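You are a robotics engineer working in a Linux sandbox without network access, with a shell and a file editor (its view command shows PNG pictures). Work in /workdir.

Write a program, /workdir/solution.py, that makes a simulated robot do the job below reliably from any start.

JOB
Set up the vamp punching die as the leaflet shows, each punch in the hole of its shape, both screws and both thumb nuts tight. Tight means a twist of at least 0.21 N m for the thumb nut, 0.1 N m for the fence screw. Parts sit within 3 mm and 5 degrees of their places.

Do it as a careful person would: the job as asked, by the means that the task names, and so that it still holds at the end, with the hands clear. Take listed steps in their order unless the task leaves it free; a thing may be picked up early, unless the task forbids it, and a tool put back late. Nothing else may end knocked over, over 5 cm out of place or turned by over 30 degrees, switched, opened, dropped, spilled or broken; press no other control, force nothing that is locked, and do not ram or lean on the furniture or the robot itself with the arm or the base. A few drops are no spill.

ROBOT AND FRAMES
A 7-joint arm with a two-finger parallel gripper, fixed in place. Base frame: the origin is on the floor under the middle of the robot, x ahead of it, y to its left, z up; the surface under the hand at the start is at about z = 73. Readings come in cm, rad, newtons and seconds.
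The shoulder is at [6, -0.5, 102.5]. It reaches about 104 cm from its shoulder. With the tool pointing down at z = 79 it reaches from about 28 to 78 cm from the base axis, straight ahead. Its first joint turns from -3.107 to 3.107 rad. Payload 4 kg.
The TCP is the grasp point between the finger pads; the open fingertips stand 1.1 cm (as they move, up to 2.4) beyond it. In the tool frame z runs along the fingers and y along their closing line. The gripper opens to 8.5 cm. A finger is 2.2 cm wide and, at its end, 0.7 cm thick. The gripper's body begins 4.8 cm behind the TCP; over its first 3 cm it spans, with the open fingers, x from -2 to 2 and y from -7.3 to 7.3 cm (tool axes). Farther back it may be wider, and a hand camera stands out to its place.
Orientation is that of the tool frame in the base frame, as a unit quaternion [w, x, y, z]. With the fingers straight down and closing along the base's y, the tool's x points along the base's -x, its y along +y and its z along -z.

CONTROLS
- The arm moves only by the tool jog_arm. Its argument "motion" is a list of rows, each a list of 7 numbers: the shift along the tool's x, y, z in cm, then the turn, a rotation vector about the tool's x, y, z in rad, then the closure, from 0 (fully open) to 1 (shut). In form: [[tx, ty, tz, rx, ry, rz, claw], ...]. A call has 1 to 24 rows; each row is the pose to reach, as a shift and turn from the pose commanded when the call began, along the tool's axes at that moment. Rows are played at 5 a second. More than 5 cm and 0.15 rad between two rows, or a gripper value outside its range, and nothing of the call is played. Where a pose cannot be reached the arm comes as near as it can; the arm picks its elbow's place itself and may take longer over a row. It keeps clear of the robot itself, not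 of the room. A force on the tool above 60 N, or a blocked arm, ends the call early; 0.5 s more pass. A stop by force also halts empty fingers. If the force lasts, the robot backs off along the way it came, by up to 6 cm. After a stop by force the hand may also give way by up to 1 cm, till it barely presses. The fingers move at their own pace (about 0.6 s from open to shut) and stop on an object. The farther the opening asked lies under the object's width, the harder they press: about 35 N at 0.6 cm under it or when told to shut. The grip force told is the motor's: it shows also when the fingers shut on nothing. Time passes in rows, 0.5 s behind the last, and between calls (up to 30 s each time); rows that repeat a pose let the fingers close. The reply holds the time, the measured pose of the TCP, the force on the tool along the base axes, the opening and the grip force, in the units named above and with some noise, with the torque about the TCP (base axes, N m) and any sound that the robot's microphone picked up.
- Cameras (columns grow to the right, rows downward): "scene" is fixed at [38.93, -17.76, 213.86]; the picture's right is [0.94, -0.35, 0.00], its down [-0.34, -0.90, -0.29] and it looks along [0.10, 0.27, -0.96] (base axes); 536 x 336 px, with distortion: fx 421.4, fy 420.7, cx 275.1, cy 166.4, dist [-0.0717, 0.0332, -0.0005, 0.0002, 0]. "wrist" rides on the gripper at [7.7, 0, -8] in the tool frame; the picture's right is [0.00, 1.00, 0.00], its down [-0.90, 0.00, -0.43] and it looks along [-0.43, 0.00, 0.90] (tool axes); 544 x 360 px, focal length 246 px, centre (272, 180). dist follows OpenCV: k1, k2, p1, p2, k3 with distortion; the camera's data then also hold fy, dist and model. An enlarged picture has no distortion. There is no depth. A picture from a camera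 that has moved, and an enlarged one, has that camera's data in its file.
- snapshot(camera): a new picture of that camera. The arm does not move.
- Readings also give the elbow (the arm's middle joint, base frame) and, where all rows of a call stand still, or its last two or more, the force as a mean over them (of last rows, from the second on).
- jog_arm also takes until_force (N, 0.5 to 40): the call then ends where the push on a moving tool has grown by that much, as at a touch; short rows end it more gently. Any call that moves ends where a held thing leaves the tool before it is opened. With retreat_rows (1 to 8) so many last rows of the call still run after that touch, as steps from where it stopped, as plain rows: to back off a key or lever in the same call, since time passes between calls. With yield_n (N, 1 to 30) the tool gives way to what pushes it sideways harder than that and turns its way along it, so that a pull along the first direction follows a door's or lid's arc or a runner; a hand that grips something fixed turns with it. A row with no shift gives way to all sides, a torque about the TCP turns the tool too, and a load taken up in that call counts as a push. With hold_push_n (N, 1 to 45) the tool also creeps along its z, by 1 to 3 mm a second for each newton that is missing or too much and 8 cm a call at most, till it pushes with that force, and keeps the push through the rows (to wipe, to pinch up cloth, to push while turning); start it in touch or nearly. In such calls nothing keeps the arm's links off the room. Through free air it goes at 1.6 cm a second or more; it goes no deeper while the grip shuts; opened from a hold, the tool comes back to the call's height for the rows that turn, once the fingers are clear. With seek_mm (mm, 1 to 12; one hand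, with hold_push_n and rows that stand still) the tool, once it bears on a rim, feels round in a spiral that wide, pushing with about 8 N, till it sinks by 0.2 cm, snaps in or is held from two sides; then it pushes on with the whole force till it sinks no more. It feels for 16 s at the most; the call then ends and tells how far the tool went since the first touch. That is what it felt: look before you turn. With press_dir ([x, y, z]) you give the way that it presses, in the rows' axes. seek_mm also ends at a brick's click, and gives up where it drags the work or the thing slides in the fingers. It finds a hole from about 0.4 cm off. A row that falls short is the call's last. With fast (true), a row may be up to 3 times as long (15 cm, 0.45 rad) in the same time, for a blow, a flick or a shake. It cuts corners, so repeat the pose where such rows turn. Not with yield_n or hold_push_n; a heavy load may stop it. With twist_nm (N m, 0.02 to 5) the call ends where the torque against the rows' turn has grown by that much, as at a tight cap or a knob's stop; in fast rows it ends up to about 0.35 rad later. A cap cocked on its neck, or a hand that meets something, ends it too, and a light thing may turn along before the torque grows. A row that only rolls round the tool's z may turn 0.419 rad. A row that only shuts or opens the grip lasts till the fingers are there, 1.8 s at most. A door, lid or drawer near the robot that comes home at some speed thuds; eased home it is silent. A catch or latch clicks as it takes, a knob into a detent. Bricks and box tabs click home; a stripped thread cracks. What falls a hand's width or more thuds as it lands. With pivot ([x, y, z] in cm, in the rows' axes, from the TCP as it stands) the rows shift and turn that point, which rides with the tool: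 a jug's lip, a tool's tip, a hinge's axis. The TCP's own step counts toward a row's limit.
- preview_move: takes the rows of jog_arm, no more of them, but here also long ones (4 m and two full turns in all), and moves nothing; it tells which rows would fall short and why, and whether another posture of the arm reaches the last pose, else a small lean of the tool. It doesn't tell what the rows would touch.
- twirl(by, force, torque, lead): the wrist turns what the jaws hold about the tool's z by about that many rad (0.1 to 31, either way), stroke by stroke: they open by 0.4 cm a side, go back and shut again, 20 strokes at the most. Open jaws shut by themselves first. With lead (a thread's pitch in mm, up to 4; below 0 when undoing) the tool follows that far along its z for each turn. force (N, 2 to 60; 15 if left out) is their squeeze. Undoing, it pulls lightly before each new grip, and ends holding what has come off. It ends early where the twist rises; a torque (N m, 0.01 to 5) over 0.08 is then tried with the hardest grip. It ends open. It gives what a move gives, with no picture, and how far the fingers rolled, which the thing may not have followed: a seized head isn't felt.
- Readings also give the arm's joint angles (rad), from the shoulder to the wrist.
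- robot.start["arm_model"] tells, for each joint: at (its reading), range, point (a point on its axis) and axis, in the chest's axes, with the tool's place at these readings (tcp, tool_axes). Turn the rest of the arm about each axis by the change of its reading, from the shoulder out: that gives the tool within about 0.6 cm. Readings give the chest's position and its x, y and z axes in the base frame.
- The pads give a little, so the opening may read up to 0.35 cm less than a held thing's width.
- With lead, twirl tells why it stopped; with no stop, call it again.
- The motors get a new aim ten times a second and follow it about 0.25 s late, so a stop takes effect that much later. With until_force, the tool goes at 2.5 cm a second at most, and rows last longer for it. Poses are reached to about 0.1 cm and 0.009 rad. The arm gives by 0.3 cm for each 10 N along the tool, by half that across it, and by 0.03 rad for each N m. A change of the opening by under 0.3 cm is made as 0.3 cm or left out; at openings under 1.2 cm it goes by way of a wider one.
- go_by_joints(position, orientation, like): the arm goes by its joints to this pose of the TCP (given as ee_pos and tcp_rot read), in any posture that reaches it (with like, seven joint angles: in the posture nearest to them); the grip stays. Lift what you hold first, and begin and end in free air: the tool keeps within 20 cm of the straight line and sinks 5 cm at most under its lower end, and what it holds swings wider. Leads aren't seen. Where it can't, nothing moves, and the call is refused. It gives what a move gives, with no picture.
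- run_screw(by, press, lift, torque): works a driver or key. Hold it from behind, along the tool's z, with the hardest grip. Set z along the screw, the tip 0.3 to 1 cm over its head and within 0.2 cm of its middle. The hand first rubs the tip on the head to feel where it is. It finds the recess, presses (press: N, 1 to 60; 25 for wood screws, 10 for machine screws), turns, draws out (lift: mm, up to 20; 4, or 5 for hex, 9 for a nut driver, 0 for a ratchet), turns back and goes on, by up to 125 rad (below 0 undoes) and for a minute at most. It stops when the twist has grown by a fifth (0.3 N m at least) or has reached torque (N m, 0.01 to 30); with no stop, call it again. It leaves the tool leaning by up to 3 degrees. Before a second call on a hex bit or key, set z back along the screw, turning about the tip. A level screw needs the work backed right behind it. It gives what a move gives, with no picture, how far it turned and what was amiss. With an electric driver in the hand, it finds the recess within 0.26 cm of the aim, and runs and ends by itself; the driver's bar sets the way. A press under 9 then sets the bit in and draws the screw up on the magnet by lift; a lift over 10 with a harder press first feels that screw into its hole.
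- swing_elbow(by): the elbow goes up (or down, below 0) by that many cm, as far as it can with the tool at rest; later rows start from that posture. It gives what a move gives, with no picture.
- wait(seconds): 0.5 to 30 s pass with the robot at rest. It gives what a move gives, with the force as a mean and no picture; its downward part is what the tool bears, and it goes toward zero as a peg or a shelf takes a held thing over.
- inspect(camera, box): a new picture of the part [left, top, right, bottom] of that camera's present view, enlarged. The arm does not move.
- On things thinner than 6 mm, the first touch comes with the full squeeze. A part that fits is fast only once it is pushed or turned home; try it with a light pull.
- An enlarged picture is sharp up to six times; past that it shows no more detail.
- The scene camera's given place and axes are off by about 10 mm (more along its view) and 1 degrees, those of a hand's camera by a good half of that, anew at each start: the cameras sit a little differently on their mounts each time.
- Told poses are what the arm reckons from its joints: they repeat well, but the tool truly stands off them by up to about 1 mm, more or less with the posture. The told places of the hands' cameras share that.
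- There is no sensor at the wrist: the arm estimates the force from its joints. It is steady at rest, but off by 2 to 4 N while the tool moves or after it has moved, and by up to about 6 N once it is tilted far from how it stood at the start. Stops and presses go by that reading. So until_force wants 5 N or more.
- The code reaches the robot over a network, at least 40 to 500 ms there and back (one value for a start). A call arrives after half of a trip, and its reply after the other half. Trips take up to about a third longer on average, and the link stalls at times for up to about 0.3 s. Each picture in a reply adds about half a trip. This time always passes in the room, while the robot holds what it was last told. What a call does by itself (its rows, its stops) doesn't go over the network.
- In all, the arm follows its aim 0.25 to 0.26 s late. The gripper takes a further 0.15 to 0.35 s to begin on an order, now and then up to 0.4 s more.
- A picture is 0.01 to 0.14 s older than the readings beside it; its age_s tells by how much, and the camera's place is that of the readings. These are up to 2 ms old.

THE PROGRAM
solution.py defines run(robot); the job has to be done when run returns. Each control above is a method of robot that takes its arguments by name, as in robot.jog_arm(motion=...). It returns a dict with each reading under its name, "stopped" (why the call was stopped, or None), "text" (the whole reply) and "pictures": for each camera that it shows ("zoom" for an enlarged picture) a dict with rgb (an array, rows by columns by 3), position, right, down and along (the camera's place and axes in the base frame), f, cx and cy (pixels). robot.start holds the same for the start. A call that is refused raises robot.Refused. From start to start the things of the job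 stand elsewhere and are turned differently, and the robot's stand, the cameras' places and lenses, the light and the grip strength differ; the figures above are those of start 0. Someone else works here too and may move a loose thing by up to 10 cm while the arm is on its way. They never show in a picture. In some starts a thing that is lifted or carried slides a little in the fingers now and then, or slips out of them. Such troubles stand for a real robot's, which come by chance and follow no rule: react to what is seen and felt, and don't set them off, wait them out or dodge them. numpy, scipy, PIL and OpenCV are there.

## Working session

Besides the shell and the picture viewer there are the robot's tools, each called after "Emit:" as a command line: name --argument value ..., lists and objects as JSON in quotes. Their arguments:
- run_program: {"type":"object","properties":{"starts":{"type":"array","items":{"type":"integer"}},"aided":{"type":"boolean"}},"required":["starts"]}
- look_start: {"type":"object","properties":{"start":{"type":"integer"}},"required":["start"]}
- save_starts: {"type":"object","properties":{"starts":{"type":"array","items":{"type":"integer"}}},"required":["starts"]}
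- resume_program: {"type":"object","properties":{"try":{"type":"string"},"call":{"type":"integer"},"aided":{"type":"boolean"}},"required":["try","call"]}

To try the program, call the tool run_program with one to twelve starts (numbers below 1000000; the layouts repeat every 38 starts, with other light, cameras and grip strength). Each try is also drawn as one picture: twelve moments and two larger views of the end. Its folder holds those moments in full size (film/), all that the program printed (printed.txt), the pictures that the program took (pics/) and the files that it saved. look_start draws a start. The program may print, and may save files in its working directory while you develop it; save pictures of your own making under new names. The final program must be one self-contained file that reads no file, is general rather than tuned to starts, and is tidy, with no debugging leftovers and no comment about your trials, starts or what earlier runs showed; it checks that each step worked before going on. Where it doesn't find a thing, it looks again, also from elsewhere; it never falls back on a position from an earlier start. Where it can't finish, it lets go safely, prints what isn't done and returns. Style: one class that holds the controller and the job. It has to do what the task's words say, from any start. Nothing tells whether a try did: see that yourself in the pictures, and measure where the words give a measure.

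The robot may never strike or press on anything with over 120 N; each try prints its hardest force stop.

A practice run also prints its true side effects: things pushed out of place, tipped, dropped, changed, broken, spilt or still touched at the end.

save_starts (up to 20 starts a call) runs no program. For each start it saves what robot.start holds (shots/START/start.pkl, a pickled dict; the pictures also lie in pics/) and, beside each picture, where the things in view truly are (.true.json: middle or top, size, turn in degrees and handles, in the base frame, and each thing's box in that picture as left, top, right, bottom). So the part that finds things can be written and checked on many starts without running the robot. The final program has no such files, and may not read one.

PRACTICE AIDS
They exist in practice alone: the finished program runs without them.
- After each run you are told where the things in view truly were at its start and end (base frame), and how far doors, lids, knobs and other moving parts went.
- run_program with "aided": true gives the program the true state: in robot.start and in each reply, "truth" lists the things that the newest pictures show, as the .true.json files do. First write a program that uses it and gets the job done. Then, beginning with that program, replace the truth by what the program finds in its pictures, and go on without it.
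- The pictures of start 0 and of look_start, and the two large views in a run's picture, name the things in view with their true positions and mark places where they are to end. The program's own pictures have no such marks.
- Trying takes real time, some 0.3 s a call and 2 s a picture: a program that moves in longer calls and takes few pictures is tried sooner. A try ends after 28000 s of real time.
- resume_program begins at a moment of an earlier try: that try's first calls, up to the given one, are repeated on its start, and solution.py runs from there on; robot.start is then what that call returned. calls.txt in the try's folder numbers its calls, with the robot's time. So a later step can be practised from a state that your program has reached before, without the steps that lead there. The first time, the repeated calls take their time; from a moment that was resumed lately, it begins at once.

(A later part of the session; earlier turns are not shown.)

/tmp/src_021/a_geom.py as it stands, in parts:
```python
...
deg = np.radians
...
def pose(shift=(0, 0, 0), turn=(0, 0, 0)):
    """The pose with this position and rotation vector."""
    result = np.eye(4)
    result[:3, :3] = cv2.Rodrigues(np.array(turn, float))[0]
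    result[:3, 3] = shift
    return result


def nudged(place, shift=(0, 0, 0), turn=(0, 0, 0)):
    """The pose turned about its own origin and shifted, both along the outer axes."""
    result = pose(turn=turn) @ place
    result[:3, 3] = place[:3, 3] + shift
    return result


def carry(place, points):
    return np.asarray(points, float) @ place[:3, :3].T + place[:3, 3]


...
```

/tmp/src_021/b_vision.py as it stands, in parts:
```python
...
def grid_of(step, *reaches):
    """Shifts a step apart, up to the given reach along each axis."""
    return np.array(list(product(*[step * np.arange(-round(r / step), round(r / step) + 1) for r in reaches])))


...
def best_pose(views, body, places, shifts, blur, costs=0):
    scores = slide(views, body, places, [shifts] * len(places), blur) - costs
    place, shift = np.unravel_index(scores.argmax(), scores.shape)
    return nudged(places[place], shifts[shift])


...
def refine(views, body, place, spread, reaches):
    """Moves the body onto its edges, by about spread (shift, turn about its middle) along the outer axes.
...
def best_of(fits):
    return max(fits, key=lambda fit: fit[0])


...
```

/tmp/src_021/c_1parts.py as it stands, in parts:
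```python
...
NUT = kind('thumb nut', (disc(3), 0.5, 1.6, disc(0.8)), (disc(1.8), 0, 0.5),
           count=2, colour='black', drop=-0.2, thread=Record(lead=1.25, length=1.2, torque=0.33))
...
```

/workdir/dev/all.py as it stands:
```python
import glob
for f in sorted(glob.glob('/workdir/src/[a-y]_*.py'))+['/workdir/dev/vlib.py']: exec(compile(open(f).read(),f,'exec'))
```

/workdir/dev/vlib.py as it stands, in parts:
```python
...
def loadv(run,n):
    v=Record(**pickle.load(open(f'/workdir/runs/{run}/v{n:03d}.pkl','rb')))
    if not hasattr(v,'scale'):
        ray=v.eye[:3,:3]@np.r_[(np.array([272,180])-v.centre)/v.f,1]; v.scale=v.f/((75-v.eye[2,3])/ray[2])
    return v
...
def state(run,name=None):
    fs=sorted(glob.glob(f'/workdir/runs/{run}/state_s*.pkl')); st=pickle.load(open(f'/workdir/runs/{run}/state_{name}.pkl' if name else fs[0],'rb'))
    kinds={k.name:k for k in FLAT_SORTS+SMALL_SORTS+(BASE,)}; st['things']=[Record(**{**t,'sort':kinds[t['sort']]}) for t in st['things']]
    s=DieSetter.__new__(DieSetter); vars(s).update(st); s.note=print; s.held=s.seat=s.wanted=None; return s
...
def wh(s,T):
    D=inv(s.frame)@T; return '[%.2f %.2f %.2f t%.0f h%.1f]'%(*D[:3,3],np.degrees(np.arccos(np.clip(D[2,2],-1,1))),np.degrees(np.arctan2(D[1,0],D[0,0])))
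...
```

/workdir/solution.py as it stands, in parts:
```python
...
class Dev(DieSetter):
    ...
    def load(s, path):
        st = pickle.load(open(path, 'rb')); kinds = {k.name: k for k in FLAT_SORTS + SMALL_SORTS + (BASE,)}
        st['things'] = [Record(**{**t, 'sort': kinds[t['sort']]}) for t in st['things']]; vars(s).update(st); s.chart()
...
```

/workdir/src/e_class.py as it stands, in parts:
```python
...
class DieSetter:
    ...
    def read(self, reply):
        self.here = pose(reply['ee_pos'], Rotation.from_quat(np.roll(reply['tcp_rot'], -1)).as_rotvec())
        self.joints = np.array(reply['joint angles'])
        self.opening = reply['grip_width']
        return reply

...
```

View /workdir/m0.png

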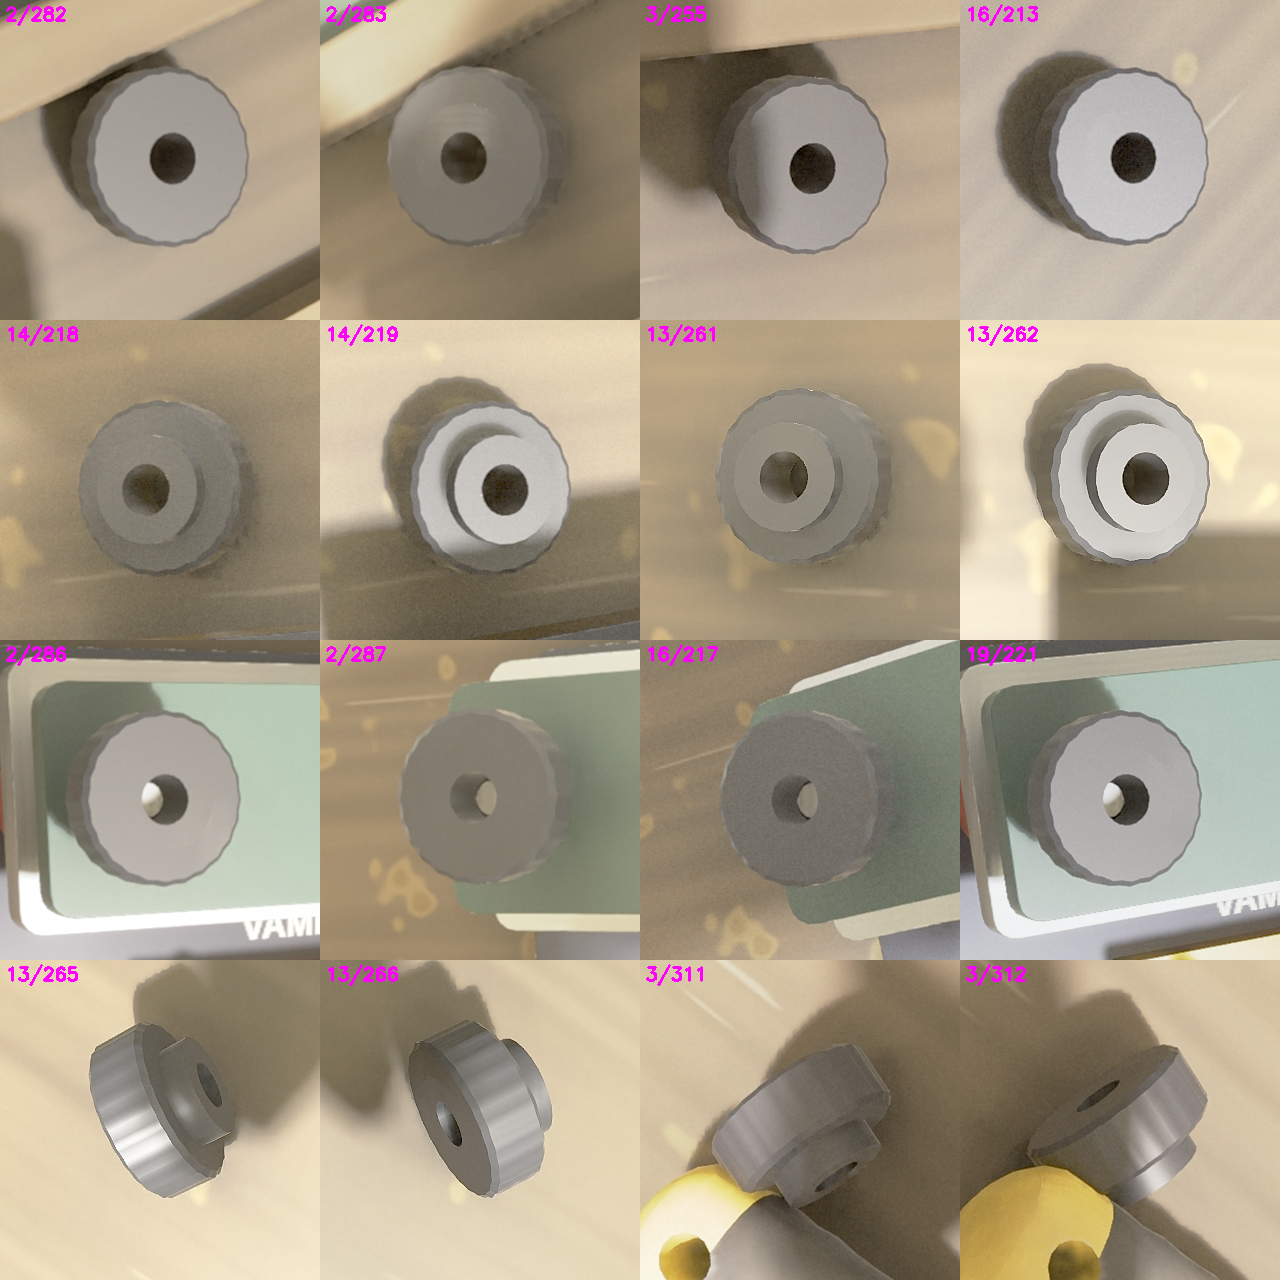

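```bash
cd /workdir; export OPENBLAS_NUM_THREADS=1; cat > /tmp/t.py <<'E'
exec(open('/workdir/dev/all.py').read())
import re
cases=[]
for st in (2,3,7,13,14,16,19):
    run=f'021_start{st}'; s=state(run)
    for l in open(f'/workdir/runs/{run}/log.txt'):
        if 'examine thumb' in l:
            ns=[int(x) for x in re.findall(r'v(\d+)',l.split('[')[0])][-2:]
            sup=max(map(float,re.search(r'nut \[([^\]]*)\]',l).group(1).split()))
            m=re.search(r'\] \[(\S+) (\S+) (\S+) t(\d+)',l); p=np.array(list(map(float,m.groups()[:3])))
            if sup>0.4 and st!=14 or (st==14 and sup>0.4): cases.append((st,ns,p,int(m.group(4)),sup))
out=[]
for st,ns,p,t,sup in cases:
    run=f'021_start{st}'; s=state(run); V=[loadv(run,n) for n in ns]
    mid=carry(s.frame,p); 
    best=[]
    for tilt,z in ((0,0),(180,0)) if t<20 else ():
        pl=pose(mid)@pose(turn=X*deg(tilt))
        if tilt==180 and p[2]<1: pl=nudged(pl,Z*1.6)
        if tilt==0 and 1<p[2]<2: pl=nudged(pl,-Z*1.6)
        pl=best_pose(V,NUT.body,[pl],grid_of(0.12,0.6,0.6,0.6),0.08)
        best.append(refine(V,NUT.body,pl,(0.2,0.2,0.2,.1,.1,.1),(0.2,0.12,0.08,0.08)))
    if best:
        print(st,ns,p,t,sup,[('%.2f'%q,wh(s,T)) for q,T in best]); out.append((run,ns,best_of(best)[1]))
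pickle.dump(out,open('/workdir/dev/nuts.pkl','wb'))
E
python /tmp/t.py | cut -c1-200
```

```text
2 [282, 283] [18.57 12.42 -0.02] 0 0.6 [('0.56', '[18.58 12.42 -0.01 t1 h45.1]'), ('0.36', '[18.55 12.42 2.06 t179 h44.9]')]
2 [286, 287] [-8.38  1.52  7.91] 1 0.561 [('0.56', '[-8.38 1.52 7.91 t1 h44.6]'), ('0.20', '[-7.75 1.49 8.37 t172 h44.6]')]
3 [255, 256] [ 9.71 12.03 -0.12] 0 0.657 [('0.66', '[9.70 12.04 -0.12 t0 h42.8]'), ('0.45', '[9.71 12.03 1.98 t180 h42.9]')]
3 [276, 277] [ 16.11 -17.64  -0.16] 0 0.717 [('0.72', '[16.11 -17.64 -0.16 t0 h46.5]'), ('0.48', '[16.11 -17.65 1.93 t180 h46.3]')]
3 [280, 281] [-8.22  2.19  8.04] 2 0.401 [('0.40', '[-8.23 2.19 8.04 t2 h47.2]'), ('0.21', '[-8.89 2.17 8.65 t175 h44.7]')]
3 [339, 340] [-34.01 -16.03  -0.08] 2 0.555 [('0.59', '[-34.00 -16.02 -0.15 t1 h43.4]'), ('0.39', '[-33.99 -16.02 1.93 t179 h43.4]')]
3 [360, 361] [-12.93  -0.36  -0.15] 1 0.637 [('0.58', '[-12.93 -0.37 -0.14 t0 h48.8]'), ('0.39', '[-12.94 -0.38 1.95 t180 h48.9]')]
3 [364, 365] [8.41 1.57 7.83] 0 0.526 [('0.52', '[8.41 1.57 7.84 t0 h45.9]'), ('0.24', '[9.01 1.49 8.46 t175 h45.6]')]
7 [264, 265] [20.7  -2.52  0.02] 0 0.591 [('0.59', '[20.71 -2.53 0.02 t0 h48.2]'), ('0.38', '[20.71 -2.53 2.09 t180 h47.4]')]
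7 [288, 289] [-8.73  6.47 -0.59] 3 0.437 [('0.44', '[-8.68 6.51 -0.54 t1 h43.1]'), ('0.43', '[-8.65 6.51 1.62 t180 h44.4]')]
7 [292, 293] [-21.29   5.38  -0.51] 1 0.591 [('0.61', '[-21.29 5.38 -0.50 t1 h43.2]'), ('0.52', '[-21.28 5.37 1.66 t179 h43.2]')]
7 [322, 323] [-4.32 10.54 -0.5 ] 1 0.597 [('0.60', '[-4.32 10.54 -0.50 t1 h45.7]'), ('0.52', '[-4.32 10.51 1.67 t178 h45.3]')]
7 [346, 347] [-8.48  6.52  0.02] 1 0.478 [('0.47', '[-8.47 6.53 0.02 t1 h43.5]'), ('0.29', '[-8.44 6.52 2.09 t179 h43.6]')]
7 [350, 351] [-21.61   5.22   0.02] 1 0.614 [('0.64', '[-21.63 5.22 0.02 t1 h44.5]'), ('0.41', '[-21.61 5.20 2.09 t179 h44.8]')]
7 [354, 355] [-8.37  1.53  8.  ] 1 0.591 [('0.58', '[-8.37 1.53 8.01 t1 h43.4]'), ('0.28', '[-7.81 1.44 8.72 t180 h43.1]')]
7 [358, 359] [-8.44  1.41  7.95] 0 0.627 [('0.63', '[-8.44 1.41 7.95 t0 h44.0]'), ('0.26', '[-7.78 1.33 8.41 t173 h44.3]')]
13 [227, 228] [ -6.33 -18.28  -0.14] 1 0.608 [('0.61', '[-6.33 -18.28 -0.13 t0 h90.8]'), ('0.41', '[-6.31 -18.28 1.96 t180 h90.8]')]
13 [231, 232] [ 20.8  -10.86  -0.11] 1 0.597 [('0.60', '[20.80 -10.88 -0.11 t1 h90.6]'), ('0.38', '[20.83 -10.88 1.98 t179 h90.3]')]
13 [261, 262] [-10.12   8.24   1.54] 1 0.532 [('0.59', '[-10.14 8.25 -0.61 t0 h88.9]'), ('0.54', '[-10.12 8.24 1.54 t179 h89.4]')]
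13 [269, 270] [-38.     4.2   -0.09] 0 0.707 [('0.71', '[-38.00 4.20 -0.09 t0 h94.1]'), ('0.45', '[-37.98 4.19 2.00 t179 h93.2]')]
13 [293, 294] [-9.35  9.02  1.56] 1 0.53 [('0.59', '[-9.36 9.02 -0.58 t0 h90.7]'), ('0.53', '[-9.35 9.01 1.56 t179 h90.7]')]
13 [318, 319] [-39.45   4.81  -0.61] 0 0.706 [('0.70', '[-39.45 4.81 -0.61 t1 h86.1]'), ('0.62', '[-39.44 4.80 1.53 t180 h87.3]')]
13 [322, 323] [-8.35  1.76  7.57] 2 0.468 [('0.46', '[-8.38 1.73 7.48 t2 h89.8]'), ('0.22', '[-8.86 1.89 8.20 t176 h89.5]')]
13 [326, 327] [-8.46  1.74  7.56] 2 0.504 [('0.50', '[-8.44 1.74 7.53 t2 h90.3]'), ('0.22', '[-9.06 1.88 8.18 t177 h89.8]')]
13 [330, 331] [-8.51  1.55  7.49] 6 0.574 [('0.58', '[-8.42 1.54 7.41 t1 h90.5]'), ('0.27', '[-7.89 1.49 8.23 t178 h88.8]')]
13 [334, 335] [8.34 1.52 7.42] 1 0.498 [('0.54', '[8.34 1.51 7.39 t1 h89.8]'), ('0.31', '[8.93 1.29 8.00 t177 h90.2]')]
13 [364, 365] [35.43 -9.67 -0.07] 1 0.584 [('0.58', '[35.43 -9.67 -0.07 t0 h89.8]'), ('0.37', '[35.43 -9.68 2.02 t180 h89.7]')]
14 [186, 187] [ 19.65 -14.7   -0.13] 1 0.618 [('0.61', '[19.65 -14.70 -0.14 t0 h41.5]'), ('0.39', '[19.63 -14.70 1.95 t180 h41.5]')]
14 [216, 217] [-7.67  6.69  1.46] 1 0.426 [('0.46', '[-7.71 6.65 -0.71 t2 h43.9]'), ('0.41', '[-7.67 6.68 1.47 t180 h44.8]')]
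14 [218, 219] [-7.98  7.58  1.5 ] 0 0.458 [('0.50', '[-7.99 7.60 -0.65 t1 h44.0]'), ('0.45', '[-7.98 7.58 1.51 t180 h44.1]')]
14 [220, 221] [-7.97  7.61  1.48] 0 0.461 [('0.52', '[-7.99 7.64 -0.68 t1 h42.2]'), ('0.46', '[-7.97 7.61 1.48 t179 h43.0]')]
14 [222, 223] [-7.94  7.65  1.47] 0 0.469 [('0.53', '[-7.94 7.65 -0.68 t0 h42.7]'), ('0.47', '[-7.94 7.65 1.47 t180 h43.3]')]
14 [224, 225] [-7.74  7.55 -0.07] 7 0.449 [('0.48', '[-8.00 7.62 -0.73 t1 h44.2]'), ('0.41', '[-7.94 7.64 1.44 t178 h45.1]')]
14 [227, 228] [-7.76  7.82 -0.65] 5 0.479 [('0.50', '[-7.83 7.87 -0.73 t1 h43.6]'), ('0.46', '[-7.83 7.87 1.42 t180 h44.2]')]
14 [231, 232] [-8.25  1.41  7.51] 2 0.495 [('0.57', '[-8.34 1.46 7.25 t1 h47.7]'), ('0.29', '[-7.94 1.42 8.22 t178 h45.3]')]
14 [255, 256] [-8.14  6.59 -0.11] 13 0.436 [('0.46', '[-7.98 6.40 -0.21 t1 h45.8]'), ('0.30', '[-7.94 6.39 1.86 t179 h44.8]')]
14 [259, 260] [-27.59  -1.09  -0.15] 0 0.644 [('0.65', '[-27.59 -1.09 -0.15 t0 h45.7]'), ('0.42', '[-27.60 -1.11 1.94 t180 h45.7]')]
14 [283, 284] [-8.74  9.25 -0.2 ] 1 0.574 [('0.57', '[-8.74 9.24 -0.20 t1 h44.6]'), ('0.37', '[-8.76 9.23 1.88 t179 h44.5]')]
14 [287, 288] [8.37 1.47 7.79] 0 0.601 [('0.58', '[8.37 1.47 7.79 t0 h46.3]'), ('0.29', '[8.88 1.24 8.52 t178 h46.1]')]
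14 [317, 318] [ 7.82 12.44 -0.05] 5 0.451 [('0.59', '[7.73 12.48 -0.70 t1 h42.7]'), ('0.49', '[7.71 12.48 1.42 t180 h42.8]')]
14 [341, 342] [ 23.83 -23.05  -0.05] 1 0.619 [('0.62', '[23.84 -23.06 -0.05 t1 h45.8]'), ('0.38', '[23.82 -23.08 2.03 t179 h46.0]')]
16 [213, 214] [ 13.36 -10.59  -0.07] 0 0.601 [('0.60', '[13.36 -10.59 -0.08 t1 h88.2]'), ('0.39', '[13.34 -10.59 2.01 t179 h88.3]')]
16 [217, 218] [-8.38  1.52  7.93] 0 0.616 [('0.59', '[-8.34 1.50 7.90 t1 h92.1]'), ('0.25', '[-7.78 1.38 8.60 t176 h91.0]')]
16 [221, 222] [-8.24  2.04  7.97] 2 0.449 [('0.46', '[-8.32 2.02 8.06 t3 h88.1]'), ('0.28', '[-7.77 1.78 8.64 t177 h89.9]')]
16 [246, 247] [28.83 12.24 -0.07] 0 0.574 [('0.57', '[28.83 12.23 -0.07 t0 h86.5]'), ('0.38', '[28.82 12.23 2.01 t180 h86.2]')]
16 [250, 251] [ 26.59 -11.93  -0.06] 0 0.596 [('0.60', '[26.59 -11.93 -0.06 t0 h91.8]'), ('0.38', '[26.58 -11.93 2.03 t180 h91.8]')]
16 [301, 302] [-38.62   5.58  -0.06] 1 0.674 [('0.65', '[-38.62 5.57 -0.06 t1 h89.2]'), ('0.42', '[-38.61 5.55 2.02 t179 h88.9]')]
16 [305, 306] [-8.33  1.73  8.71] 7 0.435 [('0.47', '[-8.31 1.79 8.76 t9 h88.0]'), ('0.17', '[-7.73 1.41 9.38 t179 h89.5]')]
16 [309, 310] [-8.42  1.72  8.73] 10 0.529 [('0.50', '[-8.41 1.71 8.75 t9 h90.8]'), ('0.19', '[-7.80 1.30 9.43 t179 h90.0]')]
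16 [313, 314] [-8.32  1.67  8.71] 10 0.565 [('0.53', '[-8.32 1.65 8.70 t9 h92.1]'), ('0.20', '[-7.73 1.19 9.35 t177 h91.2]')]
16 [337, 338] [-6.84  7.77 -0.52] 7 0.511 [('0.52', '[-6.73 7.78 -0.56 t1 h92.2]'), ('0.47', '[-6.72 7.78 1.59 t179 h90.8]')]
19 [217, 218] [ 4.19  8.82 -0.01] 1 0.532 [('0.53', '[4.20 8.82 -0.01 t1 h89.1]'), ('0.32', '[4.20 8.80 2.06 t178 h89.8]')]
19 [221, 222] [-8.36  1.48  7.94] 1 0.641 [('0.64', '[-8.36 1.48 7.94 t1 h88.4]'), ('0.30', '[-7.80 1.40 8.64 t179 h88.4]')]
19 [245, 246] [ 17.86 -20.76   0.09] 6 0.498 [('0.53', '[17.88 -20.85 0.03 t1 h91.0]'), ('0.33', '[17.88 -20.90 2.07 t177 h90.8]')]
19 [249, 250] [-8.42  1.22  7.92] 2 0.629 [('0.63', '[-8.41 1.22 7.92 t2 h86.8]'), ('0.28', '[-7.88 1.12 8.61 t178 h88.6]')]
19 [279, 280] [-5.86  8.33  1.63] 0 0.444 [('0.51', '[-5.86 8.33 -0.51 t0 h88.3]'), ('0.44', '[-5.86 8.33 1.64 t180 h88.6]')]
19 [287, 288] [ 32.53 -13.52   0.02] 1 0.542 [('0.52', '[32.55 -13.52 0.03 t1 h89.0]'), ('0.32', '[32.52 -13.55 2.09 t178 h89.0]')]
19 [292, 293] [ 32.61 -13.5   -0.04] 0 0.597 [('0.59', '[32.61 -13.49 -0.04 t0 h93.3]'), ('0.38', '[32.60 -13.50 2.05 t180 h93.2]')]
19 [316, 317] [-6.6  12.51 -0.51] 7 0.571 [('0.60', '[-6.51 12.53 -0.53 t1 h88.4]'), ('0.53', '[-6.50 12.50 1.62 t179 h88.7]')]
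19 [320, 321] [-8.46  1.47  8.27] 4 0.435 [('0.43', '[-8.46 1.45 8.26 t4 h89.8]'), ('0.20', '[-7.86 1.10 8.94 t177 h90.8]')]
```

```bash
cd /workdir; for st in 0 2 3 4 7 9 10 11 13 14 16 19; do echo "$st: $(grep -E "examine screw" runs/021_start$st/log.txt | sed -E 's/.*examine screw (\[[^]]*\]) (\[[^]]*\]).*/\1\2/' | grep -E '\[-?4\.[0-9]+ -3' | sed -E 's/ h[-0-9.]+//; s/ +/ /g' | head -5| tr '\n' ' ')"; done; for st in 0 2 3 4 7 9 10 11 13 14 16 19; do echo "$st: $(grep -E "examine fence" runs/021_start$st/log.txt | sed -E 's/.*examine fence (\[[^]]*\]) (\[[^]]*\]).*/\2/' | grep -E ' -3\.' | head -3| tr '\n' ' ')"; done; grep -h twirl runs/015*/calls.txt | head -5; ls runs/015*
```

```text
0: [0.592 0.596][-4.49 -3.68 1.38 t0] [0.576 0.578][4.51 -3.65 1.37 t1] 
2: [0.512 0.515][-4.50 -3.69 1.37 t0] [0.469 0.466 0. ][4.51 -3.69 1.39 t0] 
3: [0.63 0.63][-4.51 -3.70 1.33 t1] [0.554 0.558][4.52 -3.69 1.27 t1] 
4: [0.477 0.481][-4.48 -3.68 1.40 t1] [0.208 0.325 0. ][4.65 -3.43 1.43 t0] [0.224 0.339 0. ][4.66 -3.40 1.39 t1] [0.243 0.338 0. ][4.60 -3.41 1.37 t1] [0.263 0.3 0. ][4.62 -3.47 1.40 t1] 
7: [0.416 0.416 0.219][-4.46 -3.72 1.44 t0] [0.469 0.435 0. ][4.50 -3.67 1.44 t1] 
9: [0.578 0.571][-4.52 -3.70 1.42 t1] [0.572 0.572][4.49 -3.71 1.40 t0] 
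10: [0.437 0.501][-4.75 -3.78 1.42 t0] [0.516 0.516][-4.81 -3.77 1.53 t2] [0.512 0.465][-4.79 -3.76 1.55 t2] [0.489 0.479][-4.76 -3.76 1.52 t1] 
11: [0.21 0.426 0.292][-4.71 -3.99 1.36 t2] [0.411 0.411 0.303][-4.69 -3.97 1.41 t2] [0.39 0.39 0.305][-4.70 -3.98 1.42 t2] [0.585 0.585][4.49 -3.68 1.33 t0] 
13: 
14: [0.57 0.567][-4.49 -3.71 1.30 t1] [0.543 0.539][4.50 -3.70 1.26 t0] 
16: [0.481 0.481][-4.50 -3.69 1.41 t1] [0.514 0.511][4.51 -3.69 1.41 t1] 
19: [0.45 0.453 0.196][-4.48 -3.70 1.41 t0] [0.532 0.534][4.52 -3.69 1.40 t0] 
0: [0.06 -3.58 1.74 t3 h-179.8] 
2: [-0.02 -3.74 1.68 t1 h179.7] 
3: [-0.01 -3.66 1.53 t0 h-179.9] 
4: [-0.03 -3.72 1.65 t1 h179.8] 
7: [-0.03 -3.75 1.73 t5 h179.9] 
9: [0.00 -3.64 1.73 t0 h-179.9] 
10: [0.00 -3.63 1.58 t0 h-179.8] 
11: [0.08 -3.66 1.62 t0 h-179.5] 
13: [0.04 -3.73 1.59 t1 h179.9] 
14: [0.11 -3.83 1.59 t3 h180.0] 
16: [0.01 -3.70 1.66 t0 h179.9] 
19: [0.10 -3.74 1.70 t5 h179.8] 
52 159.5 s twirl
55 230.2 s twirl
58 269.3 s twirl
calls.txt
film
film.png
log.pkl
pics
printed.txt
solution.py
```

```bash
cd /workdir; python - <<'E'
import pickle,glob
L=pickle.load(open(glob.glob('runs/015*/log.pkl')[0],'rb'))
print(type(L),len(L))
for x in L:
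    s=str(x.get('text','') if isinstance(x,dict) else [y.get('text') if isinstance(y,dict) else y for y in x])
    if 'rolled' in s: print(s[:900].replace('\n',' | '))
E
tail -12 runs/015*/printed.txt | cut -c1-500; grep -n "twirl" -B8 -A6 runs/015*/solution.py | tail -40
```

```text
<class 'list'> 4
time_s: 159.5 | ee_pos: [50.41, 29.22, 79.35] | force: [-0.8, 0.2, 0.0] | mean force: [-0.74, 0.41, 0.15] | moment: [0.05, -0.29, 0.15] | grip_width: 1.61 | joint angles: [1.004, 0.908, 0.761, 1.541, -0.717, 0.99, -2.899] | fingers rolled: 16.232 | strokes: 6
   T {'name': 'fence screw', 'centre': [50.4, 29.2, 76.1], 'yaw': -140.0, 'tilt': 0, 'foot_top_z': [75.0, 77.2]}
time_s: 230.2 | ee_pos: [50.34, 29.2, 79.03] | force: [-0.1, 1.8, 0.2] | mean force: [-0.27, 1.72, 0.3] | moment: [-0.22, -0.13, -0.03] | grip_width: 1.72 | joint angles: [1.005, 0.906, 0.756, 1.557, -0.723, 0.965, -2.899] | fingers rolled: 15.708 | strokes: 6
   T {'name': 'fence screw', 'centre': [50.4, 29.2, 75.9], 'yaw': 40.0, 'tilt': 0, 'foot_top_z': [74.8, 77.0]}
time_s: 269.3 | ee_pos: [50.41, 29.21, 78.97] | force: [0.2, 1.0, -0.6] | mean force: [0.21, 0.99, -0.62] | moment: [-0.05, -0.11, 0.11] | grip_width: 1.61 | joint angles: [0.876, 0.843, 0.518, 1.559, -0.524, 0.867, -2.084] | fingers rolled: 5.742 | strokes: 4 | stopped: the twist at the wrist rose to the torque asked for
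   T {'name': 'fence screw', 'centre': [50.4, 29.2, 75.8], 'yaw': 51.0, 'tilt': 0, 'foot_top_z': [74.7, 76.9]}
   T {'name': 'fence screw', 'centre': [37.6, 24.2, 74.3], 'yaw': -155.0, 'tilt': 80, 'foot_top_z': [73.5, 75.1]}
115-def sync(a): a.cp=a.p.copy(); a.cR=a.R.copy()
116-@safe
117-def run(robot,a):
118-    a.claw=claw(2.0)
119-    R=down(225)
120-    q=die(-4.53,-3.6,3.17+0.1+2.44)
121-    a.move(q+Z*6,R); a.move(q+Z*1,R,hold=2); a.move(q,R,step=0.3,hold=3); zt(a,5)
122-    for k in range(3):
123:        r=a.upd(robot.twirl(by=25,force=15,lead=1,torque=0.15)); brief(r); sync(a)
124-        r=robot.snapshot(camera='wrist'); truth(r,['fence screw']); zt(a,5)
125-    a.move(a.p+Z*8,R)
```

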